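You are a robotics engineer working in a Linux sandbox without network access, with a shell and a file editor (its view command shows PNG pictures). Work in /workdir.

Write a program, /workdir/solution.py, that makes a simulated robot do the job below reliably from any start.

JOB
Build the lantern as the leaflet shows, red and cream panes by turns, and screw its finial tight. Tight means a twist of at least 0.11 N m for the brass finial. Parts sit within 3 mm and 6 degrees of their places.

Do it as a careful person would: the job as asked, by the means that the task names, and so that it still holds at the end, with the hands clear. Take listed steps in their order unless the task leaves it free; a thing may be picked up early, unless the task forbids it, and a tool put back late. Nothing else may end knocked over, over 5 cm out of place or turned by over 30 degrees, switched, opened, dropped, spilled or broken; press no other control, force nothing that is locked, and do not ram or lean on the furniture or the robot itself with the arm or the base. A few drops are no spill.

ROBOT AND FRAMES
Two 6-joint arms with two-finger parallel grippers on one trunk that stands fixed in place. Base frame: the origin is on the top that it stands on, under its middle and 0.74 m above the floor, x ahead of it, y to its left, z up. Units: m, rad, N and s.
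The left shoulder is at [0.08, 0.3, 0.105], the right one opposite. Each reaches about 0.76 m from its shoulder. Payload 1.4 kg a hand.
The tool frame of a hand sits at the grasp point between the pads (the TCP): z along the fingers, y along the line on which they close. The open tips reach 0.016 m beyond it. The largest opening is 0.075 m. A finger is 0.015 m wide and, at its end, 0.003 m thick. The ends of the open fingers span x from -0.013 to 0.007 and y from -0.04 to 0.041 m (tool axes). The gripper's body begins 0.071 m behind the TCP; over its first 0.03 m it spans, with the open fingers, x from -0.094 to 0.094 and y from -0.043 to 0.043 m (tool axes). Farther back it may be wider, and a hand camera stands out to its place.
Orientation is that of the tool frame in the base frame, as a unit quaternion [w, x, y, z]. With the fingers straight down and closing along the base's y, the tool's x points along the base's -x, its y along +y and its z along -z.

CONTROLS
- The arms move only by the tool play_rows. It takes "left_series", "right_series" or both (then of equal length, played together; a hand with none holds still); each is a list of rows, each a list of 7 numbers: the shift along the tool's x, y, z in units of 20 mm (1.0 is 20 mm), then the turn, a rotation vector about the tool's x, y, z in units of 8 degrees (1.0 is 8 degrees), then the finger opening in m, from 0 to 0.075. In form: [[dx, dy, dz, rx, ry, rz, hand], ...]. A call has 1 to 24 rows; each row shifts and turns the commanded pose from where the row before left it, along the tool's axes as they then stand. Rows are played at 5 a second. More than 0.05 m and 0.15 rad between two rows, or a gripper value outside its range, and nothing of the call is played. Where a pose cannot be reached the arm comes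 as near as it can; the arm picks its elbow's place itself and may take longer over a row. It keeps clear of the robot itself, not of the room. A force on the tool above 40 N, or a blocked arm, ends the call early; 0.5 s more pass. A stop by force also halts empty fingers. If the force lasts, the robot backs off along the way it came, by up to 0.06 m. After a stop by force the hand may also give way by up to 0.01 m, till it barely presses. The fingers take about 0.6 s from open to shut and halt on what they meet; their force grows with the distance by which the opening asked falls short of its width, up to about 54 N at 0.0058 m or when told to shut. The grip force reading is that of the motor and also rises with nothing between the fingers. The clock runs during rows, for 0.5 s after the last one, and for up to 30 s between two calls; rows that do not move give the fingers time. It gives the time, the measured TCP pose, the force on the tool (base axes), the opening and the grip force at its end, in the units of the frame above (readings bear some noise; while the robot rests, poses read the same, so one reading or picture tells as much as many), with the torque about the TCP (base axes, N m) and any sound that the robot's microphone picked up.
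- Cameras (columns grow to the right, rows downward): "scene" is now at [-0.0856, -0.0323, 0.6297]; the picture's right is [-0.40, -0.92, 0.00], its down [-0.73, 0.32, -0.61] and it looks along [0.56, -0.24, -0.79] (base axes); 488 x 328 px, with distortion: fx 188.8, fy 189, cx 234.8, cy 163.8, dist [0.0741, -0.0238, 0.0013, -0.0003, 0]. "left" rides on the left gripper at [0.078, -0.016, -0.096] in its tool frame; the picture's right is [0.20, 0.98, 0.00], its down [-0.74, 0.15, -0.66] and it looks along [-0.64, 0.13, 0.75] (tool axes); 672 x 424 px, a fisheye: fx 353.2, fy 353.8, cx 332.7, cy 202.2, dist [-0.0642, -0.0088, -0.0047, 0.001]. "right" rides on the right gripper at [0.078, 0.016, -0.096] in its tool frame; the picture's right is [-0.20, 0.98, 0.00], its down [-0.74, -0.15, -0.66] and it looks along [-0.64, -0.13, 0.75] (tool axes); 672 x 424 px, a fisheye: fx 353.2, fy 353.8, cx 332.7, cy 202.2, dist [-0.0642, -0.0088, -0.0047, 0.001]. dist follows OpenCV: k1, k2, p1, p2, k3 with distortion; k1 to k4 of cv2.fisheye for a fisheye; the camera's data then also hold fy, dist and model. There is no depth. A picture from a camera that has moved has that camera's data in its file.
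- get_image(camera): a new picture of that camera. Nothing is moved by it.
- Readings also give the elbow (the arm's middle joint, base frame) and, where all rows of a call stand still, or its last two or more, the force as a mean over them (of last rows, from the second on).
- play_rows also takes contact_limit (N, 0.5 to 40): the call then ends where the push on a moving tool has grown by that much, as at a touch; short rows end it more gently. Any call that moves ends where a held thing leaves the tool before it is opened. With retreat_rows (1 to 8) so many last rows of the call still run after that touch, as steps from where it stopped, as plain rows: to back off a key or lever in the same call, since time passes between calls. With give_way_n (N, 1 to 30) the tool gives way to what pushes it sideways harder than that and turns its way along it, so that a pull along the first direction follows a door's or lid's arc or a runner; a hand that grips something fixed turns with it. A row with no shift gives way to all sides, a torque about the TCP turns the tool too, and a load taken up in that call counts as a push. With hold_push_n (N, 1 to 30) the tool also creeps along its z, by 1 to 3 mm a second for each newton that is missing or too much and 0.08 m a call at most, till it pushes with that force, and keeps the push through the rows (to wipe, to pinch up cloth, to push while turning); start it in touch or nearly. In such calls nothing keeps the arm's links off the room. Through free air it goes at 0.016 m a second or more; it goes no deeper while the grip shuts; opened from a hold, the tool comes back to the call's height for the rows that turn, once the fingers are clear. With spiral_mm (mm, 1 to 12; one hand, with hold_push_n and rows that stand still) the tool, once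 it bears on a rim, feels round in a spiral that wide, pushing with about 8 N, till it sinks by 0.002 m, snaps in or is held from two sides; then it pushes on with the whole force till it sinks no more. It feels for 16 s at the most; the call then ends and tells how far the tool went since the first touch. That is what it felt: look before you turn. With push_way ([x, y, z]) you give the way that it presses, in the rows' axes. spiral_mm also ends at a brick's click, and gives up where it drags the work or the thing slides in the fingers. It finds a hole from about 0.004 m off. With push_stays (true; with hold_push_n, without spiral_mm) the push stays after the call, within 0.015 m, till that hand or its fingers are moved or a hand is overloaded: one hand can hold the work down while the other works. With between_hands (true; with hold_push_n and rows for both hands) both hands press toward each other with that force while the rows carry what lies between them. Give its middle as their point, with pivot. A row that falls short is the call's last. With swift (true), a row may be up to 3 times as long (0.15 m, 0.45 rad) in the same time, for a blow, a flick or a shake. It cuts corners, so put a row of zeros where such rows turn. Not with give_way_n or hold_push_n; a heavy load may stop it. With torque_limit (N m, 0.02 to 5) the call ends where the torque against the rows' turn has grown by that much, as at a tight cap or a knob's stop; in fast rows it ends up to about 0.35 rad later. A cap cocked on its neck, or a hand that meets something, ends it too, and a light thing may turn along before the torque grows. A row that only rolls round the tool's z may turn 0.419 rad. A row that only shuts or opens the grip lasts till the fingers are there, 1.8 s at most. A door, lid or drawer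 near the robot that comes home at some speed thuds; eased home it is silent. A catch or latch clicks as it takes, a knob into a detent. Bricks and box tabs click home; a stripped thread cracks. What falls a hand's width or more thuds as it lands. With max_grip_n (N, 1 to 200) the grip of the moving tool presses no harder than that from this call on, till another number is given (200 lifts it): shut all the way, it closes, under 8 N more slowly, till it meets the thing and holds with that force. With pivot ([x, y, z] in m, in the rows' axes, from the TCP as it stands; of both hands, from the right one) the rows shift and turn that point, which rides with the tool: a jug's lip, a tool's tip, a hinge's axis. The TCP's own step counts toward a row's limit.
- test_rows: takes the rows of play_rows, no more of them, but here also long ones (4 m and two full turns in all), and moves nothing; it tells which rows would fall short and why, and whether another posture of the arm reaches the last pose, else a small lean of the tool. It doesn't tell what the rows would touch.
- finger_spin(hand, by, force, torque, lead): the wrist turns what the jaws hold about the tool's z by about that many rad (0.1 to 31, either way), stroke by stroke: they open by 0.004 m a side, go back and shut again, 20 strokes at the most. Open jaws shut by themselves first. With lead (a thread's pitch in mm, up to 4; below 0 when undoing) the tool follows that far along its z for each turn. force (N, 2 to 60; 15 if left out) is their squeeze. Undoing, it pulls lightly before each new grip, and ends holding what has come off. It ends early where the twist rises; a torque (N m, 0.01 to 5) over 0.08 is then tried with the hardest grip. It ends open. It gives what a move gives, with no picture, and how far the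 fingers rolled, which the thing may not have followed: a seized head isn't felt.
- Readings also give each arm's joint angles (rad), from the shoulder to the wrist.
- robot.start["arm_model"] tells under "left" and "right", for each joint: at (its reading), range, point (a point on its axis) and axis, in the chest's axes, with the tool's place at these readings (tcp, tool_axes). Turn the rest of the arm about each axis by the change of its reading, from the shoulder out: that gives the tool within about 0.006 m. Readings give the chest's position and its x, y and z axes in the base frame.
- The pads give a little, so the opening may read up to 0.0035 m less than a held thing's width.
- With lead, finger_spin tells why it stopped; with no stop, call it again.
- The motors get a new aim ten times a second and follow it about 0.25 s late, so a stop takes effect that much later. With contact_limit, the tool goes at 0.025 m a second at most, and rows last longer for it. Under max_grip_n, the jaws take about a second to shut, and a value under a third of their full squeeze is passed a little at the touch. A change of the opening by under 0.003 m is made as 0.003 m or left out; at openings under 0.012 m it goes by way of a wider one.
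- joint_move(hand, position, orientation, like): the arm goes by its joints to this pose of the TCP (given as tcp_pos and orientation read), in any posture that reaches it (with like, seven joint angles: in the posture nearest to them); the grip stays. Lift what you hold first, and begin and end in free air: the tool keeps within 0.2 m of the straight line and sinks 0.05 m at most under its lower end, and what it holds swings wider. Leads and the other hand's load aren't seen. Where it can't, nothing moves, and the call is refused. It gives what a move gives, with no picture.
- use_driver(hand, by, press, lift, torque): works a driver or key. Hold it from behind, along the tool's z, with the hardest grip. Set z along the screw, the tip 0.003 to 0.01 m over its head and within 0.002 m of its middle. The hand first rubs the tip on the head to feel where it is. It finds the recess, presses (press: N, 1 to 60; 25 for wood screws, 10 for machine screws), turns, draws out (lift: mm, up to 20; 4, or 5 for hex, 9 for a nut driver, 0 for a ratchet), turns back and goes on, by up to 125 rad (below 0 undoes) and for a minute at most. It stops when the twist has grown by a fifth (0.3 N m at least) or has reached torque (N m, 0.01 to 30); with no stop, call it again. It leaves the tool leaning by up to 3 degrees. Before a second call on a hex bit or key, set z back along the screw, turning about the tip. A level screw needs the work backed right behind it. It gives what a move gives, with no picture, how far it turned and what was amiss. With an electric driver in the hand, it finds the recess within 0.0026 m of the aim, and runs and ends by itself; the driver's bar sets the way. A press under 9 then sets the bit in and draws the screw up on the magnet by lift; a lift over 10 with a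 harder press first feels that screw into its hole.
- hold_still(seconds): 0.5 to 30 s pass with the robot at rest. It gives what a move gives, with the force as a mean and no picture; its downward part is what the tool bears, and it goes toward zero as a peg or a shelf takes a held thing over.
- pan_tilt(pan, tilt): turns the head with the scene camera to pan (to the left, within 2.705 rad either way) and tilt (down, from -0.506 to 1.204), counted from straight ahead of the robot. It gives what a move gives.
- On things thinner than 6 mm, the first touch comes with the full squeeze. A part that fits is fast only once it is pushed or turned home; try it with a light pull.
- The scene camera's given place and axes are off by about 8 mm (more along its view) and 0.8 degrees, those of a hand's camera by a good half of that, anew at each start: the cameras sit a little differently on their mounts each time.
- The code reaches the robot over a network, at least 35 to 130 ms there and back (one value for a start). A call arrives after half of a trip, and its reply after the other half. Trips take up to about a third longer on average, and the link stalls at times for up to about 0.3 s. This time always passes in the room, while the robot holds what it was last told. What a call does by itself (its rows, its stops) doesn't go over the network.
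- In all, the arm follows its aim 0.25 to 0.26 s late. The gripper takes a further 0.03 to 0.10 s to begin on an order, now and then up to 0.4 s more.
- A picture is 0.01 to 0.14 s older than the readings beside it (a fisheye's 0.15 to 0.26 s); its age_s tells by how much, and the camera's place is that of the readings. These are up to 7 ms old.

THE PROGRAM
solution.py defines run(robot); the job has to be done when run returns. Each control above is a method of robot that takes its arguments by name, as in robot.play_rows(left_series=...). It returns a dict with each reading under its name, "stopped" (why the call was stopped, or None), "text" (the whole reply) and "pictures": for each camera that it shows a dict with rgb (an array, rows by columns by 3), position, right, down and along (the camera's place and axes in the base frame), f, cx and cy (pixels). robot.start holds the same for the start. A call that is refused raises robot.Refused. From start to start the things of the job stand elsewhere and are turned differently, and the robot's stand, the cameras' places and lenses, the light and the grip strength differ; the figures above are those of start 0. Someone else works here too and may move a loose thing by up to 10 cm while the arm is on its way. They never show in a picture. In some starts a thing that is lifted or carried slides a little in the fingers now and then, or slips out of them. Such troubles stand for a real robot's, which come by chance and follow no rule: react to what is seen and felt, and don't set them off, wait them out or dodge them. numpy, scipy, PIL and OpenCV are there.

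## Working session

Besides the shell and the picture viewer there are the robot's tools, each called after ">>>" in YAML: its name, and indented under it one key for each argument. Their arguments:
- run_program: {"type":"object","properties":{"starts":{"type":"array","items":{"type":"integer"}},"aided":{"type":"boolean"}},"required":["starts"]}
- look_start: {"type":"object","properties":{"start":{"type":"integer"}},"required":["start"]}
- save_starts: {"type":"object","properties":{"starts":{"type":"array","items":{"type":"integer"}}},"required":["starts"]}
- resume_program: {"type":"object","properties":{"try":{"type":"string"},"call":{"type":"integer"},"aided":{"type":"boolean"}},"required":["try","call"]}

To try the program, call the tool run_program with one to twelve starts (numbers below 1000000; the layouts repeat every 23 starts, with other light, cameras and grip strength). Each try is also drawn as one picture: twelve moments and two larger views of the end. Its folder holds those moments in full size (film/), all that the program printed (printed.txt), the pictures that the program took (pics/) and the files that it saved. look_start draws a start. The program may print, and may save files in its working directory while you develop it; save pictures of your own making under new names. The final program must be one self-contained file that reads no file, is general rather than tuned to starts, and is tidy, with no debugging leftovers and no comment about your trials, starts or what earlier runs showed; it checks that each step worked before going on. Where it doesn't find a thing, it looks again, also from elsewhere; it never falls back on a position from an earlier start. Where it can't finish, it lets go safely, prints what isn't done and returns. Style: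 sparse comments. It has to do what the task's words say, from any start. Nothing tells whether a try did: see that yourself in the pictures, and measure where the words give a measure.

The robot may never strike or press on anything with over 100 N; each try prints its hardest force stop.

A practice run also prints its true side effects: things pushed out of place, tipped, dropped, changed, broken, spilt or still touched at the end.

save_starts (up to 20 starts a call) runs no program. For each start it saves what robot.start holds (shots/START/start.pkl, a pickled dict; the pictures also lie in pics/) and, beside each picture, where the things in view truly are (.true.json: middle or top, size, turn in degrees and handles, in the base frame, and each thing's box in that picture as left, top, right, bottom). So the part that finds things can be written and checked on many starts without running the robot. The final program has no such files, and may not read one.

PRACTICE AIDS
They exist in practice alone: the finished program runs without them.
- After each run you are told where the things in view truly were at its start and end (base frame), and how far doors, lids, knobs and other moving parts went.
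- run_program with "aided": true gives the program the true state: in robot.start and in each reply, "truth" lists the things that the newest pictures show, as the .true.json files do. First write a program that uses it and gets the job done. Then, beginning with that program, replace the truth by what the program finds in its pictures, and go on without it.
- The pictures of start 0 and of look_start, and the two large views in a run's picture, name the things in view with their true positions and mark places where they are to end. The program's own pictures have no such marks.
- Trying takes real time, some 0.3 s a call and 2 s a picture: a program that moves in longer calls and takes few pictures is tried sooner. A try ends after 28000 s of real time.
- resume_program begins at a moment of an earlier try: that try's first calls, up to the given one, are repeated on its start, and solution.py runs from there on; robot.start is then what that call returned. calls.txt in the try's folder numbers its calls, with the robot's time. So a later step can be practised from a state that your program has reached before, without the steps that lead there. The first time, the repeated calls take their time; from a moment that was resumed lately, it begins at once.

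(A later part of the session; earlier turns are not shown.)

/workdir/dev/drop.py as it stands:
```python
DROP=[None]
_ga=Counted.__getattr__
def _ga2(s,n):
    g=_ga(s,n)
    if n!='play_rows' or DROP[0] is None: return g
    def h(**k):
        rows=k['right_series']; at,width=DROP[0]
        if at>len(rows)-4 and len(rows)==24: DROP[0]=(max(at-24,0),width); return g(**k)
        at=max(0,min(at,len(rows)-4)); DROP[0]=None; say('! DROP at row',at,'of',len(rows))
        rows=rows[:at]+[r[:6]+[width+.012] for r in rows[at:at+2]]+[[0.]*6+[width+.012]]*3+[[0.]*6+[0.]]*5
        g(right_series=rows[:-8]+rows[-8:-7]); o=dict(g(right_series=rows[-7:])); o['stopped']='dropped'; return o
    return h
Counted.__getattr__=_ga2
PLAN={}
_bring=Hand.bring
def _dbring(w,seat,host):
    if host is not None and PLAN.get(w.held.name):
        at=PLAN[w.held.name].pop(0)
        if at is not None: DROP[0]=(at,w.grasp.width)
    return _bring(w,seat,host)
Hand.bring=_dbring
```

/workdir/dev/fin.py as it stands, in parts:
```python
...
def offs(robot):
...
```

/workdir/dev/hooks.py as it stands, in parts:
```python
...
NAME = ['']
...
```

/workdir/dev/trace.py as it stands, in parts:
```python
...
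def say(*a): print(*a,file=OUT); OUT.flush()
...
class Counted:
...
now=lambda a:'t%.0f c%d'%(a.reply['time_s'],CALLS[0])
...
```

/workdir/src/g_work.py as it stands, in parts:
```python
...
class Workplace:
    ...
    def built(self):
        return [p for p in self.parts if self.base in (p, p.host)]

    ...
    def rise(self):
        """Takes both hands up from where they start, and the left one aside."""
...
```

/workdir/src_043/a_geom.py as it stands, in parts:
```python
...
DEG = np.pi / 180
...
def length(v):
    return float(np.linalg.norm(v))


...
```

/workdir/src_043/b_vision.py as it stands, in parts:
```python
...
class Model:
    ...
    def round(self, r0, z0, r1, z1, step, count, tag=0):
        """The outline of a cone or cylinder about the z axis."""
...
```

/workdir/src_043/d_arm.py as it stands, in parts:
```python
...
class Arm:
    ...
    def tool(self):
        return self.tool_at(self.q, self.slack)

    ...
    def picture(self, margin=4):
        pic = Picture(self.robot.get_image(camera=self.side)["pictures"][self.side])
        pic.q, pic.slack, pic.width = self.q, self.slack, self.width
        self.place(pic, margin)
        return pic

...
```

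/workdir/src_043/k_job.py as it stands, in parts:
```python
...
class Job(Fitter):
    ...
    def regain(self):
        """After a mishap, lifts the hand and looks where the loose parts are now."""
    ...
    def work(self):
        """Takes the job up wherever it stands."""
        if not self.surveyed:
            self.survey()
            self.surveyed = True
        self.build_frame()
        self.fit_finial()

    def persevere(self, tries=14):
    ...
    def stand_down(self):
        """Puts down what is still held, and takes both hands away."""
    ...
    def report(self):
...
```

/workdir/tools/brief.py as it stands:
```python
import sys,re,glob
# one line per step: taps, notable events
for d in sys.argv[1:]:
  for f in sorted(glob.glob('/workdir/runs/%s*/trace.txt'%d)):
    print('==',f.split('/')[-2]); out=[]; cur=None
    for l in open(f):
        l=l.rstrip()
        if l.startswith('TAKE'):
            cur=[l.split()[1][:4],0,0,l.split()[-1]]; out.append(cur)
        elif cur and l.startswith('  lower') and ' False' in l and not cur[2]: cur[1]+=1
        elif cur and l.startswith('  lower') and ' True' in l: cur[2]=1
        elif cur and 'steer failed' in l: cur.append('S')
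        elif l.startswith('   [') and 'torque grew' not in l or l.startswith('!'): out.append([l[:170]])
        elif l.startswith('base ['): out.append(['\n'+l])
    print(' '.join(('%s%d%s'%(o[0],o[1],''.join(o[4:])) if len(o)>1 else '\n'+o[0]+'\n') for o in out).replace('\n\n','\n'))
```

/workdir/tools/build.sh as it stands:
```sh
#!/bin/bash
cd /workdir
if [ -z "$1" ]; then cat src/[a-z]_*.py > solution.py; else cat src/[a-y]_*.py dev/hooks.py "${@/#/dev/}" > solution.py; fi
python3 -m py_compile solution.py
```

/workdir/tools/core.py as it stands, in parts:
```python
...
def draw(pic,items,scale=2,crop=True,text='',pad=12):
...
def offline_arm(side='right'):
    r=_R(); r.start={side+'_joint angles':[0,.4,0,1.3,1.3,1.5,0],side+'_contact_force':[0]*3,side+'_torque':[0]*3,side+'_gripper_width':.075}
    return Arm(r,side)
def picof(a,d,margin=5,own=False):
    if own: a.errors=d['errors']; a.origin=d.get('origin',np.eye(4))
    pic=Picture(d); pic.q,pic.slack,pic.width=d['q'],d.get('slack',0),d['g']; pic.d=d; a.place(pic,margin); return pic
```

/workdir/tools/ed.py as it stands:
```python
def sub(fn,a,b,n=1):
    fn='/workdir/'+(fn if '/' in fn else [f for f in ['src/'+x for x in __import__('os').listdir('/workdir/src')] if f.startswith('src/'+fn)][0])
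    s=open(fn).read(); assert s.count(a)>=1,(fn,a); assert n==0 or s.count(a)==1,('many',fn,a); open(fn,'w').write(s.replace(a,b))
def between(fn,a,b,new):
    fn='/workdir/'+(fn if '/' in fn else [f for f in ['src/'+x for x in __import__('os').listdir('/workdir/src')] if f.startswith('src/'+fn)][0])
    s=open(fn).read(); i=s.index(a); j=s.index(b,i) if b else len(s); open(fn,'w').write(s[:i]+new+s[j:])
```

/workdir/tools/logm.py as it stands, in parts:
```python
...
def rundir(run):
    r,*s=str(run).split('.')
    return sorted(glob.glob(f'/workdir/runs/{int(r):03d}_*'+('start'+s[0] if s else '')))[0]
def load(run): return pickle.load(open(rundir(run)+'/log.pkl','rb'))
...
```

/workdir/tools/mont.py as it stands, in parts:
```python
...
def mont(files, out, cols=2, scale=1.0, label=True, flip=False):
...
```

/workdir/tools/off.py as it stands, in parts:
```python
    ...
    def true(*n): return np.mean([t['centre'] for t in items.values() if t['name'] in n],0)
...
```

```bash
cd /workdir; cat > /tmp/e1.py <<'E'
import sys; sys.path.insert(0,'/workdir/tools')
from ed import *
between('k_','    def persevere(','    def stand_down(','''    def persevere(self, patience=6):
        """Works on through setbacks, until so many have come in a row with nothing gained."""
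        most, setbacks = -1, 0
        while setbacks < patience:
            try:
                if setbacks:
                    self.regain()
                else:
                    self.rise()
                return self.work()
            except self.mishaps as mishap:
                print(f"Setback: {mishap}.")
                setbacks = 1 if len(self.built()) > most else setbacks + 1
                most = max(most, len(self.built()))

''')
E
python3 /tmp/e1.py; cat src/j_finial*; python3 - <<'E'
import pickle,glob,json
for d in sorted(glob.glob('/workdir/shots/*'),key=lambda s:int(s.split('/')[-1])):
    T={}
    for f in glob.glob(d+'/**/*.true.json',recursive=True):
        j=json.load(open(f)); j=j if isinstance(j,list) else j.get('things',j)
        for t in j: T[t['name']]=t.get('centre')
    print(d.split('/')[-1],[T.get(k) for k in('lantern base','lantern roof','brass finial')],[v for k,v in T.items() if 'candle' in k])
E
```

```text
# ---------------------------------------------------------------- the finial

EAVE = BASE_R * np.cos(30 * DEG)
UNKNOWN_ARM = np.r_[[18 * MM] * 3, [4 * DEG] * 3]
PINCHES = [spin(side) @ pose((EAVE + 0.008, 0, 0.015), hand_axes(np.pi, 90 * DEG)) @ spin(roll)
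           for side in range(30, 360, 60) for roll in (-90, 90)]
WAY_TO_PINCH = ((0.11, 0.02), (0.08, 0.02), (0.03, 0.0))
TURNING = hold(0.02, 44, 0.005)
THREAD, TIGHT = 0.0065, 0.21


def backed(tool, back, aside=0.0):
    return tool @ pose((aside, 0, -back))


class Fitter(Builder):
    def __init__(self, robot):
        super().__init__(robot)
        self.steadied = self.tight = False
        self.pinches_tried = itertools.count()

    @contextlib.contextmanager
    def left_hand(self):
        self.arm, self.other = self.other, self.arm
        try:
            yield self.arm
        finally:
            self.arm, self.other = self.other, self.arm

    def steady_roof(self):
        """The frame sways, so the left hand holds the roof by its eave while the finial is turned."""
        self.open_to(OPEN)
        self.travel(reaching("right", 0.25, bearing_from("right", self.base.pose[:3, 3]) / DEG - 55, 0.2, 0, 15))
        with self.left_hand() as arm:
            pinch = self.choose_pinch()
            self.learn_left_arm(pinch)
            self.open_to(0.024)
            arm.sync()
            for back in (0.02, 0.0, -0.003):
                arm.slide(backed(pinch, back), step=0.004, pace=0.15, rest=0)
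                arm.settle(backed(pinch, back))
                arm.play([], rest=2)
                f = fit(arm.picture(), self.lantern(), self.base.pose, NEARBY, WIDE)
                arm.origin = self.base.pose @ inv(f.pose) @ arm.origin
                if back > 0:
                    continue
                self.steadied = 0.002 < arm.grip(0, max_grip_n=50, rest=6) < 0.008
                if self.steadied:
                    return
                arm.grip(0.024)
        raise Trouble("the left hand gets no hold of the roof")

    def choose_pinch(self):
        """The hold on the eave that leaves the left hand the most room; another one after each failure."""
        room = Room(self.arm, self.solids(*self.built()), None, OPEN)

        def space(pinch):
            solved = [self.arm.motors(backed(pinch, *step)) for step in ((0, 0), *WAY_TO_PINCH)]
            return min(min(0.2 * spare, room.clearance(q)) for q, spare in solved)

        pinches = sorted((self.roof.pose @ g for g in PINCHES), key=space, reverse=True)
        pinches = [t for t in pinches if space(t) > 0.008]
        if not pinches:
            raise Trouble("the left hand can't get at the roof")
        return pinches[next(self.pinches_tried) % len(pinches)]

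    def learn_left_arm(self, pinch):
        """Learns the left arm's errors from how the lantern looks on the way to it."""
        arm = self.arm
        arm.grip(OPEN)
        pics, seen = [arm.picture(18)], []
        for back, aside in WAY_TO_PINCH:
            self.travel(backed(pinch, back, aside))
            pic = arm.picture(10)
            f = hunt(pic, self.lantern(), self.base.pose, pic.pose, UNKNOWN_ARM / (3 if seen else 1))
            if f.seen < 120 or f.match < 0.36:
                raise Lost(self.base)
            pics, seen = pics + [pic], seen + [(pic, f)]
            place, = calibrate(arm, [seen], camera_on_hand("left", pics))
            arm.origin = level(self.base.pose) @ inv(place) @ arm.origin

    def withdraw_left(self):
        with self.left_hand() as arm:
            if self.steadied:
                arm.relax()
                arm.grip(0.009, rest=6)
                arm.grip(0.022, rest=2)
                self.steadied = False
            if arm.tool[2, 2] > -0.5:
                arm.slide(backed(arm.tool, 0.05), step=0.005, pace=0.2, rest=0)
                self.travel(reaching("left", 0.24, 10, 0.225, 0, 19))

    def see_finial(self):
        """How far the finial stands above the hub."""
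        pic = self.arm.picture()
        self.see_roof(pic)
        f = fit(pic, FINIAL, self.finial.pose, np.r_[0.5 * MM, 0.5 * MM, 2 * MM, [0.3 * DEG] * 3], WIDE)
        if f.match > 0.35:
            self.finial.leave(pose(Z * max(HUB_TOP, (inv(self.roof.pose) @ f.pose)[2, 3])), self.roof)
        return self.finial.place[2, 3] - HUB_TOP

    def round_finial(self, yaw):
        p = apply(self.base.pose, Z * (ROOF_Z + 0.001 + self.finial.place[2, 3]))
        return flat(p[0], p[1], bearing_from("right", p) + yaw * DEG, p[2]) @ TURNING

    def swing_to(self, yaw, **options):
        now = wrap(heading(self.arm.tool[:3, 2]) - heading(self.round_finial(0)[:3, 2])) / DEG
        yaws = np.linspace(now, yaw, 2 + int(abs(yaw - now) / 4.5))[1:]
        return self.arm.follow([self.arm.motors(self.round_finial(y))[0] for y in yaws], rest=0, **options)

    def stroke(self, start, end, pace):
        """Turns the finial by one swing of the wrist; true where the twist stops it."""
        arm = self.arm
        self.swing_to(start)
        arm.steer(ORIGIN, self.round_finial(start)[:3, 3], [MM, 1.5 * MM, 1.5 * MM])
        held = abs(arm.grip(0, max_grip_n=28, rest=5) - 2 * FINIAL_R) < 0.004
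        stopped = held and not self.swing_to(end, pace=pace, torque_limit=TIGHT) and "torque" in (arm.reply["stopped"] or "")
        arm.relax()
        arm.grip(0.042, rest=3)
        if not held:
            raise Lost(self.finial)
        return stopped

    def screw_finial(self):
        self.open_to(0.042)
        self.travel(self.round_finial(30))
        stops = 0
        for n in range(48):
            if stops or n % 4 == 0:
                self.arm.sync()
                left = self.see_finial()
            if stops and left > 0.001:
                self.stroke(-40, 52, 0.5)
                stops = 0
            stops = stops + 1 if self.stroke(54, -42, 1.0 if left > 0.0018 else 0.5) else 0
            if stops == 2:
                self.tight = True
                return self.lift_hand()
        raise Trouble("the finial doesn't come tight")

    def fit_finial(self):
        seat = pose(Z * (HUB_TOP + THREAD))
        if not self.steadied:
            self.steady_roof()
        if self.finial.host is None:
            if self.held is None:
                self.fetch(self.finial, self.roof.pose @ seat)
            self.put(seat, self.roof)
        self.screw_finial()
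0 [[0.372, -0.174, 0.016], [0.37, 0.024, 0.034], [0.34, -0.464, 0.012]] [[0.133, -0.448, 0.033]]
2 [[0.409, -0.203, 0.016], [0.399, 0.027, 0.034], [0.412, -0.493, 0.012]] [[0.261, -0.203, 0.033]]
3 [[0.348, -0.185, 0.016], [0.378, 0.026, 0.034], [0.383, -0.504, 0.012]] [[0.206, -0.153, 0.033]]
5 [[0.269, -0.208, 0.016], [0.406, 0.029, 0.034], [0.396, -0.481, 0.012]] [[0.419, -0.281, 0.033]]
7 [[0.36, -0.206, 0.016], [0.365, 0.031, 0.034], [0.277, -0.491, 0.012]] [[0.148, -0.435, 0.033]]
8 [[0.386, -0.192, 0.016], [0.414, 0.037, 0.034], [0.237, -0.494, 0.012]] [[0.177, -0.303, 0.033]]
11 [[0.232, -0.317, 0.016], [0.401, -0.091, 0.034], [0.241, -0.577, 0.012]] [[0.437, -0.59, 0.033]]
14 [[0.279, -0.198, 0.016], [0.394, 0.023, 0.034], [0.276, -0.492, 0.012]] [[0.438, -0.482, 0.033]]
15 [[0.258, -0.394, 0.016], [0.354, -0.147, 0.034], [0.382, -0.618, 0.012]] [[0.075, -0.446, 0.033]]
16 [[0.395, -0.203, 0.016], [0.392, 0.031, 0.034], [0.41, -0.501, 0.012]] [[0.263, -0.476, 0.033]]
17 [[0.249, -0.163, 0.016], [0.398, 0.068, 0.034], [0.337, -0.423, 0.012]] [[0.462, -0.433, 0.033]]
24 [[0.351, -0.182, 0.016], [0.379, 0.028, 0.034], [0.432, -0.474, 0.012]] [[0.135, -0.446, 0.033]]
27 [[0.397, -0.191, 0.016], [0.409, 0.035, 0.034], [0.366, -0.474, 0.012]] [[0.177, -0.232, 0.033]]
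```

```bash
cd /workdir; cat > dev/p18.py <<'E'
def probe(robot):
    robot=Counted(robot); w=Job(robot); NAME[0]='survey'
    y=[t for t in robot.start['truth'] if t['name']=='lantern base'][0]['centre'][1]
    if y>-.35: PLAN.update(post=[3,None,None,5]); Job.fit_finial=lambda w:None
    else: PLAN.update(finial=[4])
    try:
        w.persevere(4); w.stand_down(); w.report(); say(offs(robot))
    except Exception as e:
        print('ERROR',NAME[0],repr(e)); say(traceback.format_exc()); say(offs(robot)); w.arm.picture()
    print(now(w.arm))
E
tools/build.sh trace.py fin.py drop.py p18.py
```

```text
(no output)
```

>>> run_program:
  starts: [34,38]
  aided: true

```text
start 34: the program ran to its end; ended at 1729 s after 1093 calls; force stops 0; side effects: none; picture: runs/044_start34/film.png
truly, at the start (base frame, m): lantern base middle [0.232, -0.317, 0.016], turned -105.0 degrees; electric candle middle [0.437, -0.59, 0.033], turned -99.0 degrees; lantern post middle [0.207, -0.031, 0.075], turned -90.0 degrees; red silk pane middle [0.227, -0.482, 0.069], turned -90.0 degrees; lantern post middle [0.207, -0.077, 0.075], turned -90.0 degrees; cream silk pane middle [0.362, -0.482, 0.069], turned -90.0 degrees; lantern post middle [0.207, -0.123, 0.075], turned -90.0 degrees; red silk pane middle [0.272, -0.482, 0.069], turned -90.0 degrees; lantern post middle [0.253, -0.031, 0.075], turned -90.0 degrees; cream silk pane middle [0.407, -0.482, 0.069], turned -90.0 degrees; lantern post middle [0.253, -0.077, 0.075], turned -90.0 degrees; red silk pane middle [0.317, -0.482, 0.069], turned -90.0 degrees; lantern post middle [0.253, -0.123, 0.075], turned -90.0 degrees; cream silk pane middle [0.452, -0.482, 0.069], turned -90.0 degrees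; lantern roof middle [0.401, -0.091, 0.034], turned -87.0 degrees; brass finial middle [0.241, -0.577, 0.012], turned 46.0 degrees
truly, at the end (base frame, m): lantern base middle [0.329, -0.325, 0.016], turned -125.0 degrees; lantern post middle [0.37, -0.266, 0.092], turned -141.0 degrees; lantern post middle [0.359, -0.391, 0.092], turned 172.0 degrees; cream silk pane middle [0.379, -0.362, 0.084], turned 55.0 degrees; lantern post middle [0.298, -0.26, 0.092], turned -14.0 degrees; red silk pane middle [0.322, -0.387, 0.084], turned -5.0 degrees; lantern post middle [0.287, -0.384, 0.092], turned -170.0 degrees; cream silk pane middle [0.333, -0.263, 0.084], turned -5.0 degrees; lantern post middle [0.257, -0.319, 0.092], turned 164.0 degrees; red silk pane middle [0.277, -0.289, 0.084], turned 55.0 degrees; cream silk pane middle [0.271, -0.351, 0.084], turned -65.0 degrees; lantern roof middle [0.329, -0.325, 0.187], turned -125.0 degrees; brass finial middle [0.241, -0.577, 0.012], turned 46.0 degrees; stone plinth middle [0.285, 0.433, 0.008], turned -90.0 degrees; long apron middle [0.4, 0.433, 0.016], turned -90.0 degrees; model leg middle [0.223, 0.248, 0.033], turned -90.0 degrees
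Setback: the candle is not where it was.
Setback: the base is not where it was.
Setback: the post is not where it was.
Setback: the post is not where it was.
Not done: 1 x finial not fitted, finial not tight.
t1728 c1093

start 38: the program ran to its end; ended at 894 s after 508 calls; force stops 0; side effects: none; picture: runs/044_start38/film.png
truly, at the start (base frame, m): lantern base middle [0.258, -0.394, 0.016], turned -179.0 degrees; electric candle middle [0.075, -0.446, 0.033], turned -174.0 degrees; lantern post middle [0.157, -0.081, 0.075], turned -90.0 degrees; red silk pane middle [0.177, -0.532, 0.069], turned -90.0 degrees; lantern post middle [0.157, -0.127, 0.075], turned -90.0 degrees; cream silk pane middle [0.312, -0.532, 0.069], turned -90.0 degrees; lantern post middle [0.157, -0.173, 0.075], turned -90.0 degrees; red silk pane middle [0.222, -0.532, 0.069], turned -90.0 degrees; lantern post middle [0.203, -0.081, 0.075], turned -90.0 degrees; cream silk pane middle [0.357, -0.532, 0.069], turned -90.0 degrees; lantern post middle [0.203, -0.127, 0.075], turned -90.0 degrees; red silk pane middle [0.267, -0.532, 0.069], turned -90.0 degrees; lantern post middle [0.203, -0.173, 0.075], turned -90.0 degrees; cream silk pane middle [0.402, -0.532, 0.069], turned -90.0 degrees; lantern roof middle [0.354, -0.147, 0.034], turned 56.0 degrees; brass finial middle [0.382, -0.618, 0.012], turned -72.0 degrees
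truly, at the end (base frame, m): lantern base middle [0.307, -0.37, 0.016], turned 164.0 degrees; electric candle middle [0.306, -0.37, 0.051], turned -102.0 degrees; lantern post middle [0.252, -0.429, 0.092], turned 173.0 degrees; red silk pane middle [0.367, -0.357, 0.084], turned -77.0 degrees; lantern post middle [0.323, -0.44, 0.092], turned 178.0 degrees; cream silk pane middle [0.312, -0.532, 0.069], turned -90.0 degrees; lantern post middle [0.376, -0.391, 0.092], turned -166.0 degrees; red silk pane middle [0.228, -0.244, 0.066], turned 16.0 degrees; lantern post middle [0.238, -0.35, 0.092], turned -166.0 degrees; cream silk pane middle [0.357, -0.532, 0.069], turned -90.0 degrees; lantern post middle [0.289, -0.3, 0.092], turned -121.0 degrees; red silk pane middle [0.267, -0.532, 0.069], turned -90.0 degrees; lantern post middle [0.359, -0.321, 0.092], turned -122.0 degrees; cream silk pane middle [0.402, -0.532, 0.069], turned -90.0 degrees; lantern roof middle [0.354, -0.147, 0.034], turned 56.0 degrees; stone plinth middle [0.235, 0.383, 0.008], turned -90.0 degrees
Setback: something is in the hand's way.
Setback: the post is not where it was.
Setback: the post is not where it was.
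Setback: the post is not where it was.
Not done: 1 x roof not fitted, 1 x finial not fitted, 1 x post not fitted, 5 x pane not fitted, finial not tight.
t894 c508
```

```bash
cd /workdir; python3 tools/brief.py 044 | cut -c1-200 | head -150
```

```text
== 044_start34
cand0 
   [put candle 103.5] stopped in row 4 (right hand): the held thing left the tool; the commanded pose is now the measured one
 
! Lost('the candle is not where it was') t106 c59 < work:2558 build_frame:2358 fill:2307 install:2291 put:2195 _dbring:2796 bring:2139 travel:1602 check_grip:1609
 cand1 base0 
   [set base 238.7] stopped in row 5 (right hand): the held thing left the tool; the commanded pose is now the measured one
 
! Lost('the base is not where it was') t241 c161 < work:2558 build_frame:2360 draw_base_near:2279 set_down:2095 travel:1602 check_grip:1609
 base0 post0 
! DROP at row 3 of 16
 
   [put post 353.2]
 
! Lost('the post is not where it was') t355 c238 < work:2558 build_frame:2361 fill:2307 install:2291 put:2195 _dbring:2796 bring:2139 travel:1602 check_grip:1609
 post0 post0 post0 
! DROP at row 5 of 14
 
   [put post 541.3]
 
! Lost('the post is not where it was') t543 c353 < work:2558 build_frame:2361 fill:2307 install:2291 put:2195 _dbring:2796 bring:2139 travel:1602 check_grip:1609
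 post0 post0 post0 post0 post0 post0 post0 pane0 pane1 
!  SLID 160
 
! square t1166 c767
 pane0 pane1S pane0 pane0 
! slants 187 [-3.5    0.125  0.     0.5    0.    -0.25 ] true [-4, 0, 0, 0, 0, 0]
 
! slants 194 [-0.25   0.125 -0.125  0.25   0.    -0.125] true [0, 0, 0, 0, 0, 0]
 roof0 
base [0.329, -0.325] -125.0 | po3 [0 0 0] 0 | po4 [0 1 0] 180 | po0 [ 0 -1  0] 0 | pa3 [0 1 0] 0 | po5 [0 0 0] 180 | pa4 [1 0 0] 0 | pa5 [ 1 -1  0] 0 | roof [ -0.   0. 187.] yaw 0 tilt 0

== 044_start38
cand0 base0 post0 post0 post0 post0 post0 post0 pane0 pane1 
!  SLID 72
 
! square t553 c366
 
! Trouble("something is in the hand's way") t611 c411 < work:2558 build_frame:2363 fill:2307 install:2291 put:2201 tap:2169 aim:2160 steer:970
 
! not straight [ 265.1 -424.5   18.9] 78
 
! Lost('the post is not where it was') t676 c436 < regain:2551 locate:1759 scour:1750
 
! Lost('the post is not where it was') t761 c465 < regain:2551 locate:1759 scour:1750
 
! Lost('the post is not where it was') t844 c489 < regain:2551 locate:1759 scour:1750
 
base [0.307, -0.37] 164.0 | po1 [9 4 0] 8 | pa3 [-1 -2  0] 0 | po2 [ 0 -1  0] 0 | pa1 [ 92  49 -15] 0 | po3 [ 0 -1  0] 0 | pa5 [ 83 -31 -18] 0 | po0 [0 0 0] 0 | pa2 [ 89 -77 -15] 0 | po5 [0 1 0] 0 | p
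```

```bash
cd /workdir; grep -n "" runs/044_start38/trace.txt | sed -n '104,200p' | cut -c1-190
```

```text
104:  lantern 63 [-0.6 -0.4 -0.3  0.   0.1 -0.2] 0.78/647 true-est [-10.3   6.    0.2]
105:  held 63 slid 0.9 [-0. -0. -0.  0.  0.  0.] 0.44/106 kept true-est [-11.    5.3   0.5] tilt 0/0.4
106:  lower [ 0.3 -2.1 15.7] -> [ 0.3 -0.8  6.7] True F -0.6 t445 c311
107:  lower [ 0.2 -1.5  0.9] -> [ 0.3 -1.2  0.3] False F 2.6 t450 c316
108:  lantern 64 [ 0.6 -0.   0.6  0.1 -0.1 -0. ] 0.73/737 true-est [-10.9   6.2  -0.4]
109:  DONE  true-est [-10.9   5.1  -0.3] tilt 0/0.2
110:TAKE pane [ 188.7 -536.3] tilt 15 h 0.114 w 5 lean 0 t457 c321
111:  rack 65 [-0.2 -1.   1.  -0.3  0.   0.2] 0.86/390
112:  rack 66 [ 0.   0.8 -1.1  0.1  0.1  0. ] 0.84/379
113:  taken  0.0041 52.9
114: PUT t480 c329
115:  lantern 67 [ 0.4  0.5 -0.2  0.  -0.1  0.4] 0.69/704 true-est [-11.4   5.8  -0.2]
116:   foot 67 -1.0
117:  lantern 68 [ 0.1 -0.8 -0.3 -0.1  0.1 -0.3] 0.73/542 true-est [-11.3   6.6   0.2]
118:  lower [ 0.8 -0.6 17.1] -> [-0.2  0.2  6.6] True F -0.5 t503 c347
119:  lower [-0.6 -0.4  0.1] -> [-0.  -0.4  0.1] False F 3.4 t507 c350
120:  lantern 69 [-0.3 -0.4 -0.3  0.   0.   0.1] 0.72/572 true-est [-10.9   6.9   0.5]
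121:  DONE  true-est [-9.5  5.2  0.5] tilt 1/0.2
122:TAKE pane [ 233.5 -537.2] tilt 10 h 0.122 w 5 lean 0 t520 c356
123:  rack 70 [-0.6 -0.3  0.2  0.  -0.1 -0. ] 0.87/421
124:  rack 71 [ 0.2 -0.4 -0.3 -0.1 -0.  -0.2] 0.85/390
125:  taken  0.0041 52.8
126: PUT t535 c364
127:  lantern 72 [ 0.4  0.6  1.  -0.  -0.1  0. ] 0.75/574 true-est [-11.4   6.4  -0.5]
128:   foot 72 -12.0
129:!  SLID 72
130:! square t553 c366
131:  lower [-86.6  73.7 121.8] -> [-85.6  70.3 107.4] False F 3.6 t572 c384
132:   foot 73 -10.5
133:   foot 74 -5.2
134:   foot 75 1.5
135:   foot 76 -1.2
136:  squared  [-0.7  0.   0.6  0.  -0.1 -0. ] t599 c402
137:  lantern 77 [-0.5  0.6 -0.2  0.1  0.1  0. ] 0.74/592 true-est [-11.2   5.7  -0.2]
138:   foot 77 0.0
139:  DONE something is in the hand's way true-est [-33.3 -23.7  18.6] tilt 0/0.2
140:! Trouble("something is in the hand's way") t611 c411 < work:2558 build_frame:2363 fill:2307 install:2291 put:2201 tap:2169 aim:2160 steer:970
141:* regain t611 c411
142:  locate base  [-0.9  0.5 -0.3  0.2  0.1 -0.1] None true-est [-10.5   5.1   0.1] tilt 0/0.0
143:! not straight [ 265.1 -424.5   18.9] 78
144:  locate roof  [ 0.7 -0.  -0.3 -0.1 -0.1  0. ] None true-est [-13.1   5.2   0.3] tilt 0/0.1
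145:  locate finial  [ 0.3  0.5  0.4  0.  -0.   0. ] None no truth
146:  scour post 78 87
147:  locate post the post is not where it was [0. 0. 0. 0. 0. 0.] None true-est [-8.1 11.5  0.1] tilt 7/0.0
148:! Lost('the post is not where it was') t676 c436 < regain:2551 locate:1759 scour:1750
149:* regain t676 c436
150:  locate base  [-0.3 -2.  -0.1 -0.4  0.  -0. ] None true-est [-9.6  6.8  0.2] tilt 0/0.3
151:  locate roof  [-0.3  0.5  1.6  0.2  0.   0.2] None true-est [-12.8   4.8  -1.3] tilt 0/0.2
152:  locate finial  [-0.3 -1.1  0.6 -0.  -0.1 -0. ] None no truth
153:  scour post 88 99
154:   refine 12 [ 262.1 -422.9   89.3] -> [ 265.  -425.6   92.3] lean 0.2 0.47
155:   refine 12 [ 265.  -425.6   92.3] -> [ 265.2 -425.8   92.5] lean 0.5 0.46
156:  locate post the post is not where it was [0. 0. 0. 0. 0. 0.] None true-est [-11.1   4.5   0.1] tilt 0/0.0
157:! Lost('the post is not where it was') t761 c465 < regain:2551 locate:1759 scour:1750
158:* regain t761 c465
159:  locate base  [ 0.5  1.9  0.3  0.3 -0.1 -0.1] None true-est [-10.6   5.2  -0.1] tilt 0/0.1
160:  locate roof  [ 0.1  0.3 -0.2 -0.   0.  -0.2] None true-est [-13.    4.5  -1. ] tilt 0/0.1
161:  locate finial  [-0.4  0.3 -2.5  0.   0.  -0. ] None no truth
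162:  scour post 100 109
163:  locate post the post is not where it was [0. 0. 0. 0. 0. 0.] None true-est [-13.1  -4.5   0.1] tilt 8/0.0
164:! Lost('the post is not where it was') t844 c489 < regain:2551 locate:1759 scour:1750
165:* stand_down t844 c489
166: SET [ 252.3 -244.9    0. ] lean 0 yaw 106 t844 c489
167:  set  true-est [-21.7   1.6  19. ] tilt 0/0.0 t889 c506
168:base [0.307, -0.37] 164.0 | po1 [9 4 0] 8 | pa3 [-1 -2  0] 0 | po2 [ 0 -1  0] 0 | pa1 [ 92  49 -15] 0 | po3 [ 0 -1  0] 0 | pa5 [ 83 -31 -18] 0 | po0 [0 0 0] 0 | pa2 [ 89 -77 -15] 0 | po5
```

```bash
cd /workdir; grep -n "" runs/044_start34/trace.txt | sed -n '1,150p' | cut -c1-170
```

```text
1:* survey t11 c6
2:TAKE candle [ 433.5 -594.8] tilt 16 h 0.040 w 38 lean 0 t70 c42
3:  see 18 [ 1.5  0.2 -1.6 -0.2  0.2  0.2] 0.59/111 true-est [2.  4.5 2. ] tilt 0/0.1
4:  see 19 [-0.4  0.3  0.6 -0.1  0.2  0.5] 0.57/111 true-est [2.3 4.1 1.5] tilt 0/0.1
5:  held 20 slid 1.1 [-0.8  0.   0.8 -0.   0.   0. ] 0.69/95 used true-est [1.2 5.4 1.2] tilt 1/0.7
6:  taken  0.0368 16.5
7: PUT t100 c56
8:   [put candle 103.5] stopped in row 4 (right hand): the held thing left the tool; the commanded pose is now the measured one
9:  DONE the candle is not where it was no truth
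10:! Lost('the candle is not where it was') t106 c59 < work:2558 build_frame:2358 fill:2307 install:2291 put:2195 _dbring:2796 bring:2139 travel:1602 check_grip:1609
11:* regain t106 c59
12:  locate base  [-0.2  0.7 -0.3  0.2  0.2  0.1] None true-est [1.1 2.5 0.3] tilt 0/0.3
13:  locate roof  [ 0.5 -0.3  0.7 -0.1 -0.1 -0.1] None true-est [-1.5  5.  -0.7] tilt 0/0.1
14:  locate candle  [ -37.9   42.5 -120.5   14.6   14.   -10.4] None true-est [1.7 5.7 1.7] tilt 0/0.3
15:  locate finial  [ 0.5 -0.3 -0.4  0.   0.  -0. ] None no truth
16:TAKE candle [ 425.5 -596.8] tilt 16 h 0.040 w 38 lean 0 t144 c87
17:  see 34 [ 0.9  0.8 -0.4  0.1 -0.1  4. ] 0.67/111 true-est [0.8 5.  2.1] tilt 0/0.4
18:  see 35 [-0.   0.9 -0.6 -0.1  0.1  5.9] 0.67/112 true-est [0.9 4.1 2.7] tilt 0/0.3
19:  held 36 slid 0.3 [-0.2 -0.   0.4  0.   0.4 -0. ] 0.66/96 used true-est [1.1 4.6 1.3] tilt 0/0.3
20:  taken  0.0371 16.6
21: PUT t166 c97
22:  lantern 37 [ 0.9 -0.7  0.4 -0.2 -0.2 -0.1] 0.95/265 true-est [ 0.1  2.9 -0.1]
23:  held 37 slid 0.2 [-0. -0.  0.  0.  0.  0.] 0.67/96 kept true-est [-0.8  1.5  0.9] tilt 1/0.6
24:  lantern 38 [-0.5  0.  -0.3 -0.   0.1  0.1] 0.96/256 true-est [0.6 3.  0.2]
25:  held 38 slid 0.3 [-0. -0.  0.  0.  0.  0.] 0.66/95 kept true-est [-0.1  1.1  1.5] tilt 1/0.7
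26:  lower [ 1.  -1.1 13. ] -> [0.1 0.3 8.6] False F 4.0 t187 c116
27:  lower [ 0.5 -2.4 11.9] -> [-0.5 -0.5  3. ] True F -0.9 t200 c132
28:  lower [-0.1 -0.4 -0.2] -> [ 0.1 -1.2 -0.4] False F 4.9 t206 c138
29:  lantern 39 [ 1.1 -0.5  0.8 -0.  -0.1 -0.1] 0.92/308 true-est [-0.6  3.2 -0.5]
30:  DONE  true-est [-0.  1.  0.] tilt 0/0.0
31:* draw_base_near t213 c143
32:TAKE base [ 232.6 -320.2] tilt 4 h 0.038 w 46 lean 0 t213 c143
33:  see 40 [-1.1  0.9 -0.9  0.1  0.   0.1] 0.90/275 true-est [ 1.3 -0.6  0.9] tilt 0/0.1
34:  see 41 [ 0.6 -0.3  0.1 -0.1 -0.1  0.1] 0.83/246 true-est [ 0.6 -0.5  0.8] tilt 0/0.1
35:  held 42 slid 0.4 [-0.   0.4  0.   0.   0.  -0. ] 0.68/313 used true-est [ 1.8  0.2 -0.6] tilt 1/0.8
36:  taken  0.0458 34.8
37: SET [ 328.5 -328.2    0. ] lean 0 yaw -6 t236 c158
38:   [set base 238.7] stopped in row 5 (right hand): the held thing left the tool; the commanded pose is now the measured one
39:  set the base is not where it was no truth t241 c161
40:! Lost('the base is not where it was') t241 c161 < work:2558 build_frame:2360 draw_base_near:2279 set_down:2095 travel:1602 check_grip:1609
41:* regain t241 c161
42:  locate base  [-56.3   2.3 -34.9  -0.2   2.6  13. ] None true-est [1.4 0.3 0.9] tilt 0/0.1
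43:  locate roof  [-1.2  0.9 -0.7  0.   0.2 -0. ] None true-est [0.4 1.7 0.5] tilt 0/0.1
44:  locate finial  [ 0.8 -0.4 -0.  -0.   0.1  0. ] None no truth
45:* draw_base_near t281 c189
46:TAKE base [ 276.1 -321.5] tilt 4 h 0.038 w 46 lean 0 t281 c189
47:  see 56 [-0.1  0.  -0.2  0.  -0.1 -0. ] 0.88/276 true-est [1.6 0.3 1.1] tilt 0/0.1
48:  see 57 [ 0.3  0.1  0.5 -0.1 -0.1  0.1] 0.80/266 true-est [1.3 0.2 0.6] tilt 0/0.1
49:  held 58 slid 0.6 [-0.3  0.4  0.1 -0.1 -0.2 -0.1] 0.67/328 used true-est [ 1.1 -0.2 -1.2] tilt 1/0.7
50:  taken  0.0451 35.5
51: SET [ 328.5 -328.2    0. ] lean 0 yaw -6 t306 c202
52:  held 59 slid 0.1 [ 0. -0.  0.  0.  0.  0.] 0.59/340 kept true-est [ 1.1  0.1 -0.4] tilt 0/0.2
53:  set  true-est [ 2.3 -0.5 16.5] tilt 0/0.0 t325 c219
54:  see 60 [ 0.8 -0.5 -0.2 -0.1 -0.   0.4] 0.88/277 true-est [1.6 1.1 0.7] tilt 0/0.1
55:TAKE post [ 207.3 -126.6] tilt 14 h 0.133 w 13 lean 0 t325 c220
56:  see 61 [ 0.4  0.8  0.5  0.3 -0.3 -0. ] 0.78/114 true-est [ 0.2  0.  -0. ] tilt 0/0.4
57:  see 62 [-1.4 -0.7  0.3 -0.1  0.1  0. ] 0.70/113 true-est [ 1.5  0.6 -0.3] tilt 0/0.3
58:  held 63 slid 0.6 [-0.2  0.3  0.3  0.  -0.1 -0. ] 0.80/69 used true-est [ 0.2  0.  -0.7] tilt 0/0.3
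59:  taken  0.0118 41.7
60: PUT t347 c234
61:! DROP at row 3 of 16
62:   [put post 353.2]
63:  DONE the post is not where it was no truth
64:! Lost('the post is not where it was') t355 c238 < work:2558 build_frame:2361 fill:2307 install:2291 put:2195 _dbring:2796 bring:2139 travel:1602 check_grip:1609
65:* regain t355 c238
66:  locate base  [-0.3 -1.1  0.1  0.1  0.1 -0. ] None true-est [1.9 2.1 0.6] tilt 0/0.1
67:  locate roof  [ 0.2 -0.4 -0.5  0.1 -0.   0.1] None true-est [0.1 1.9 1.1] tilt 0/0.1
68:  locate finial  [ 0.1 -0.5 -0.2  0.   0.   0. ] None no truth
69:  scour post 64 76
70:   refine 13 [ 157.  -233.     6.5] -> [ 156.1 -233.5    6.2] lean 89.9 0.90
71:   refine 13 [ 145.  -251.     6.5] -> [ 156.1 -233.5    6.3] lean 90.1 0.90
72:   refine 13 [ 157.  -239.    21.5] -> [ 156.1 -233.5    6.2] lean 89.9 0.90
73:   refine 13 [ 172.  -218.    21.5] -> [ 156.2 -233.4    6.2] lean 90.1 0.89
74:   refine 14 [ 156.1 -233.5    6.3] -> [ 156.1 -233.5    6.1] lean 90.0 0.90
75:  locate post  [ -73.6 -150.4  -76.2  -58.3   83.    54.7] None true-est [ 0.5 -0.7  1.4] tilt 90/90.0
76:* draw_base_near t426 c268
77:TAKE post [ 253.3 -126.9] tilt 14 h 0.133 w 13 lean 0 t426 c268
78:  see 78 [ 1.1  0.7 -0.6 -0.  -0.3  0. ] 0.67/113 true-est [-0.6 -0.   1.1] tilt 0/0.3
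79:  see 79 [-1.2  0.4 -0.4 -0.1  0.5  0. ] 0.62/112 true-est [ 0.  -0.6  1.4] tilt 0/0.2
80:  held 80 slid 0.7 [ 0.3  0.2 -0.2 -0.2 -0.1  0. ] 0.69/109 used true-est [-0.1 -0.4  0. ] tilt 0/0.1
81:  taken  0.0118 40.5
82: PUT t445 c277
83:  lantern 81 [ 0.9  1.   0.   0.1 -0.1 -0.1] 0.90/61 true-est [0.4 4.4 0.1]
84:  held 81 slid 0.3 [-0. -0. -0.  0.  0.  0.] 0.81/111 kept true-est [-0.1  0.3  0.6] tilt 0/0.2
85:  lantern 82 [-0.8 -0.1 -0.4 -0.   0.1  0.1] 0.94/63 true-est [1.2 4.5 0.5]
86:  held 82 slid 0.3 [-0. -0. -0.  0.  0.  0.] 0.80/111 kept true-est [-1.1  0.6  0. ] tilt 0/0.1
87:  lower [-0.1 -0.4 15.7] -> [0.2 0.5 5. ] True F -0.6 t460 c293
88:  lower [-0.1  0.7 -0.9] -> [-0.1  0.7 -1.1] False F 2.7 t464 c296
89:  lantern 83 [ 0.8 -0.4  0.3 -0.1 -0.  -0.3] 0.77/148 true-est [0.4 4.9 0.2]
90:  DONE  true-est [-0.7  0.3  0.1] tilt 0/0.1
91:TAKE post [207.6 -80.6] tilt 10 h 0.133 w 13 lean 0 t470 c301
92:  see 84 [-0.   0.8 -0.5  0.2 -0.2  0. ] 0.81/113 true-est [-0.7 -1.7  0.2] tilt 0/0.3
93:  see 85 [-0.4  0.2  0.6 -0.1  0.1 -0. ] 0.81/113 true-est [-0.5 -2.1 -0.4] tilt 0/0.2
94:  held 86 slid 0.5 [-0.   0.3  0.2 -0.  -0.   0. ] 0.77/108 used true-est [-1.  -3.  -0.1] tilt 0/0.2
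95:  taken  0.0118 44.0
96: PUT t487 c311
97:  lantern 87 [-1.2  0.3 -0.3  0.1  0.2  0. ] 0.84/208 true-est [1.5 4.4 0.6]
98:  held 87 slid 0.7 [-0. -0. -0.  0.  0.  0.] 0.79/107 kept true-est [0.  0.3 0.6] tilt 0/0.3
99:  lantern 88 [ 0.6 -0.2  0.  -0.1 -0.  -0.1] 0.87/208 true-est [1.  4.6 0.6]
100:  held 88 slid 0.8 [-0. -0. -0.  0.  0.  0.] 0.79/107 kept true-est [ 0.3 -0.4  0.3] tilt 0/0.4
101:  lower [ 0.4 -0.7 14.8] -> [0.2 1.2 4.1] True F -0.3 t506 c328
102:  lower [ 0.4  0.8 -0.2] -> [ 0.3  1.2 -0.6] False F 2.6 t512 c334
103:  lantern 89 [ 1.  -0.3 -0.3 -0.1 -0.4 -0.1] 0.79/304 true-est [0.1 5.  0.8]
104:  DONE  true-est [-0.   0.5 -0.3] tilt 0/0.2
105:TAKE post [253.6 -80.9] tilt 10 h 0.133 w 13 lean 0 t518 c339
106:  see 90 [ 0.6  1.2 -0.4  0.2 -0.3 -0. ] 0.87/113 true-est [-1.  -2.1 -0.4] tilt 0/0.3
107:  see 91 [-0.3 -0.3  0.4  0.   0.  -0. ] 0.83/113 true-est [-0.8 -1.8 -0.8] tilt 0/0.3
108:  held 92 slid 0.8 [-1.   0.3  0.   0.1  0.1 -0. ] 0.78/107 used true-est [-1.5 -2.3 -0.5] tilt 0/0.2
109:  taken  0.0118 42.1
110: PUT t536 c349
111:! DROP at row 5 of 14
112:   [put post 541.3]
113:  DONE the post is not where it was no truth
114:! Lost('the post is not where it was') t543 c353 < work:2558 build_frame:2361 fill:2307 install:2291 put:2195 _dbring:2796 bring:2139 travel:1602 check_grip:1609
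115:* regain t543 c353
116:  locate base  [-0.7  1.7  0.7  0.4 -0.1  0.3] None true-est [ 0.5 -1.7 -0.7] tilt 0/0.3
117:  locate roof  [-0.5  0.   0.1  0.   0.  -0. ] None true-est [-0.2  0.3 -0.3] tilt 0/0.1
118:  locate finial  [ 0.3 -0.1 -1.  -0.   0.  -0. ] None no truth
119:  scour post 93 105
120:   refine 13 [ 430.  -278.     6.5] -> [ 427.4 -277.8    7.8] lean 90.2 0.88
121:   refine 13 [ 412.  -266.     6.5] -> [ 427.5 -277.8    7.6] lean 89.7 0.88
122:   refine 13 [ 421.  -284.    21.5] -> [ 427.5 -277.8    7.7] lean 90.0 0.88
123:   refine 13 [ 403.  -272.    21.5] -> [ 427.  -277.8    8.2] lean 89.9 0.88
124:   refine 17 [ 427.5 -277.8    7.7] -> [ 428.5 -278.9    7. ] lean 90.1 0.89
125:  locate post  [  6.4 -20.5 -54.  -14.9  92.5   9.1] None true-est [ 0.4 -0.1 -0.8] tilt 90/90.1
126:TAKE post [207.8 -34.6] tilt 10 h 0.133 w 13 lean 0 t622 c389
127:  see 110 [ 0.2  0.9 -0.6  0.2 -0.3  0. ] 0.75/114 true-est [-0.9 -2.1 -0.3] tilt 0/0.3
128:  see 111 [ 0.7  0.6  0.2 -0.   0.  -0. ] 0.87/113 true-est [-1.6 -2.7 -0.5] tilt 0/0.3
129:  held 112 slid 0.4 [-0.3  0.2  0.3 -0.   0.2  0. ] 0.76/103 used true-est [-2.2 -2.2  0.1] tilt 0/0.2
130:  taken  0.0118 44.2
131: PUT t643 c401
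132:  lantern 113 [-0.1 -0.8 -0.8 -0.2  0.2 -0.1] 0.78/360 true-est [0.7 4.1 1. ]
133:  held 113 slid 0.2 [-0.  0. -0.  0.  0.  0.] 0.76/80 kept true-est [-1.3 -0.4  0.1] tilt 0/0.1
134:  lantern 114 [-0.2  0.2  0.2  0.  -0.  -0. ] 0.77/358 true-est [0.9 3.9 0.7]
135:  held 114 slid 0.2 [-0.  0. -0.  0.  0.  0.] 0.73/83 kept true-est [-0.7  0.2 -0. ] tilt 0/0.1
136:  lower [ 0.3 -0.3 14.9] -> [0.3 1.7 4.9] True F -0.3 t660 c418
137:  lower [ 0.7  0.7 -0. ] -> [ 0.6  0.6 -0.2] False F 2.3 t665 c422
138:  lantern 115 [-0.2 -0.  -0.  -0.2 -0.2  0.2] 0.71/458 true-est [1.1 3.9 0.7]
139:  DONE  true-est [-0.7  0.4 -0.1] tilt 0/0.3
140:TAKE post [253.8 -34.9] tilt 10 h 0.133 w 13 lean 0 t671 c427
141:  see 116 [ 0.7  0.6 -0.3  0.1 -0.4  0. ] 0.80/114 true-est [-2.1 -0.5 -0.5] tilt 0/0.4
142:  see 117 [-1.3  0.1  0.1  0.   0.3  0. ] 0.81/113 true-est [-1.2 -0.5 -0.6] tilt 0/0.2
143:  held 118 slid 0.8 [-0.5  0.3 -0.  -0.2  0.1  0. ] 0.68/105 used true-est [-2.  -1.8 -0.6] tilt 0/0.3
144:  taken  0.0118 40.9
145: PUT t689 c439
146:  lantern 119 [-0.2 -0.4  0.7 -0.1 -0.1  0. ] 0.81/521 true-est [1.3 4.2 0.1]
147:  held 119 slid 0.4 [-0.  0.  0.  0.  0.  0.] 0.67/105 kept true-est [-0.1 -0.2  0.1] tilt 0/0.4
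148:  lantern 120 [ 0.3 -0.6 -0.1 -0.1  0.   0. ] 0.78/510 true-est [1.1 4.8 0.2]
149:  held 120 slid 0.2 [-0.  0.  0.  0.  0.  0.] 0.62/105 kept true-est [ 0.2 -0.8 -0.4] tilt 0/0.5
150:  lower [ 0.3 -1.2 15.3] -> [0.1 1.1 6.6] True F -0.6 t708 c457
```

```bash
cd /workdir; cd tools; cat > t1.py <<'E'
from st import *
L=load('044.38'); a=offline_arm()
ims=[]
for i in(67,72,73,76,77,78):
    d=L[i]; p=picof(a,d,4,own=True)
    print(i,[(t['centre'],t['yaw'],t['tilt']) for t in d['truth'] if ('pane' in t['name'] or 'post' in t['name']) and length(np.array(t['centre'])[:2]-p.tool[:2,3])<.07],(p.tool[:3,3]*1e3).round(1))
    ims.append(draw(p,[],1,False,str(i)))
mont(ims,'/workdir/view/a.png',3,1)
R=pickle.load(open(rundir('044.38')+'/rec.pkl','rb'))
for r in R:
    if 598<r['t']<616 and r['side']=='right': print(r['t'],(r['tool'][:3,3]*1e3).round(1),(r['q']/DEG).round(1),r['f'],r['g'],r['extra'])
E
python3 t1.py
```

```text
67 [([0.397, -0.349, 0.104], -77.0, 0), ([0.376, -0.391, 0.092], -166.0, 0), ([0.359, -0.321, 0.092], -122.0, 0)] [ 407.2 -347.6  154.4]
72 [([0.255, -0.42, 0.092], 163.0, 0), ([0.323, -0.44, 0.092], 178.0, 0), ([0.278, -0.464, 0.104], -17.0, 0), ([0.267, -0.532, 0.069], -90.0, 0)] [ 280.  -466.4  161.5]
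73 [([0.178, -0.436, 0.066], -48.0, 0)] [ 181.8 -432.8  122.9]
76 [([0.255, -0.42, 0.092], 163.0, 0), ([0.179, -0.438, 0.067], -48.0, 0)] [ 190.5 -443.2  122.4]
77 [([0.255, -0.42, 0.092], 163.0, 0), ([0.323, -0.44, 0.092], 178.0, 0), ([0.267, -0.459, 0.103], -17.0, 0), ([0.267, -0.532, 0.069], -90.0, 0)] [ 279.4 -464.2  158.7]
78 [([0.172, -0.393, 0.14], -38.0, 8)] [ 177.1 -393.1  194.4]
599.3 [ 190.2 -443.4  141.3] [-47.2 -16.2 114.3  75.2  89.1   2.7] [-1.4  1.9 -2.2] 0.0041 []
602.3 [ 279.4 -464.2  158.7] [-35.2   1.5  95.   77.1  85.9 -16.2] [-0.6  0.4  1.5] 0.0041 []
603.3 [ 278.8 -464.1  158.7] [-35.3   1.4  95.1  77.1  86.  -16.2] [-0.4  0.4  0.4] 0.0041 []
605.5 [ 288.6 -436.9  160.2] [-29.1  -0.6  96.8  76.6  87.8 -10.2] [ 1.9 -2.7  2.5] 0.0041 []
606.3 [ 289.6 -435.1  159.9] [-28.2  -0.4  96.7  76.7  88.5 -10.3] [-2.3 -1.   1.1] 0.0041 []
607.1 [ 291.1 -433.6  157.2] [-27.2   0.3  96.7  76.8  89.4 -10.4] [-0.8 -0.3 -0.1] 0.0041 []
607.9 [ 292.  -431.9  157.8] [-26.4   0.2  96.7  76.8  90.  -10.5] [-0.9 -0.9 -1.1] 0.0041 []
608.9 [ 291.4 -432.7  161.3] [-26.6   0.2  95.9  77.5  90.3 -10.4] [-1.6  0.6 -2. ] 0.0041 []
611.3 [ 280.4 -464.4  158.8] [-35.1   1.5  95.   76.9  86.3 -16.2] [-1.5  2.7 -1.3] 0.0041 []
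612.1 [ 280.7 -464.1  158.8] [-35.    1.5  95.   76.9  86.2 -16.3] [ 1.2  0.3 -0.3] 0.0041 []
614.5 [ 280.3 -464.3  195.1] [-34.9   3.3  84.6  85.6  86.4 -15.9] [-2.   0.6 -2. ] 0.0041 []
```

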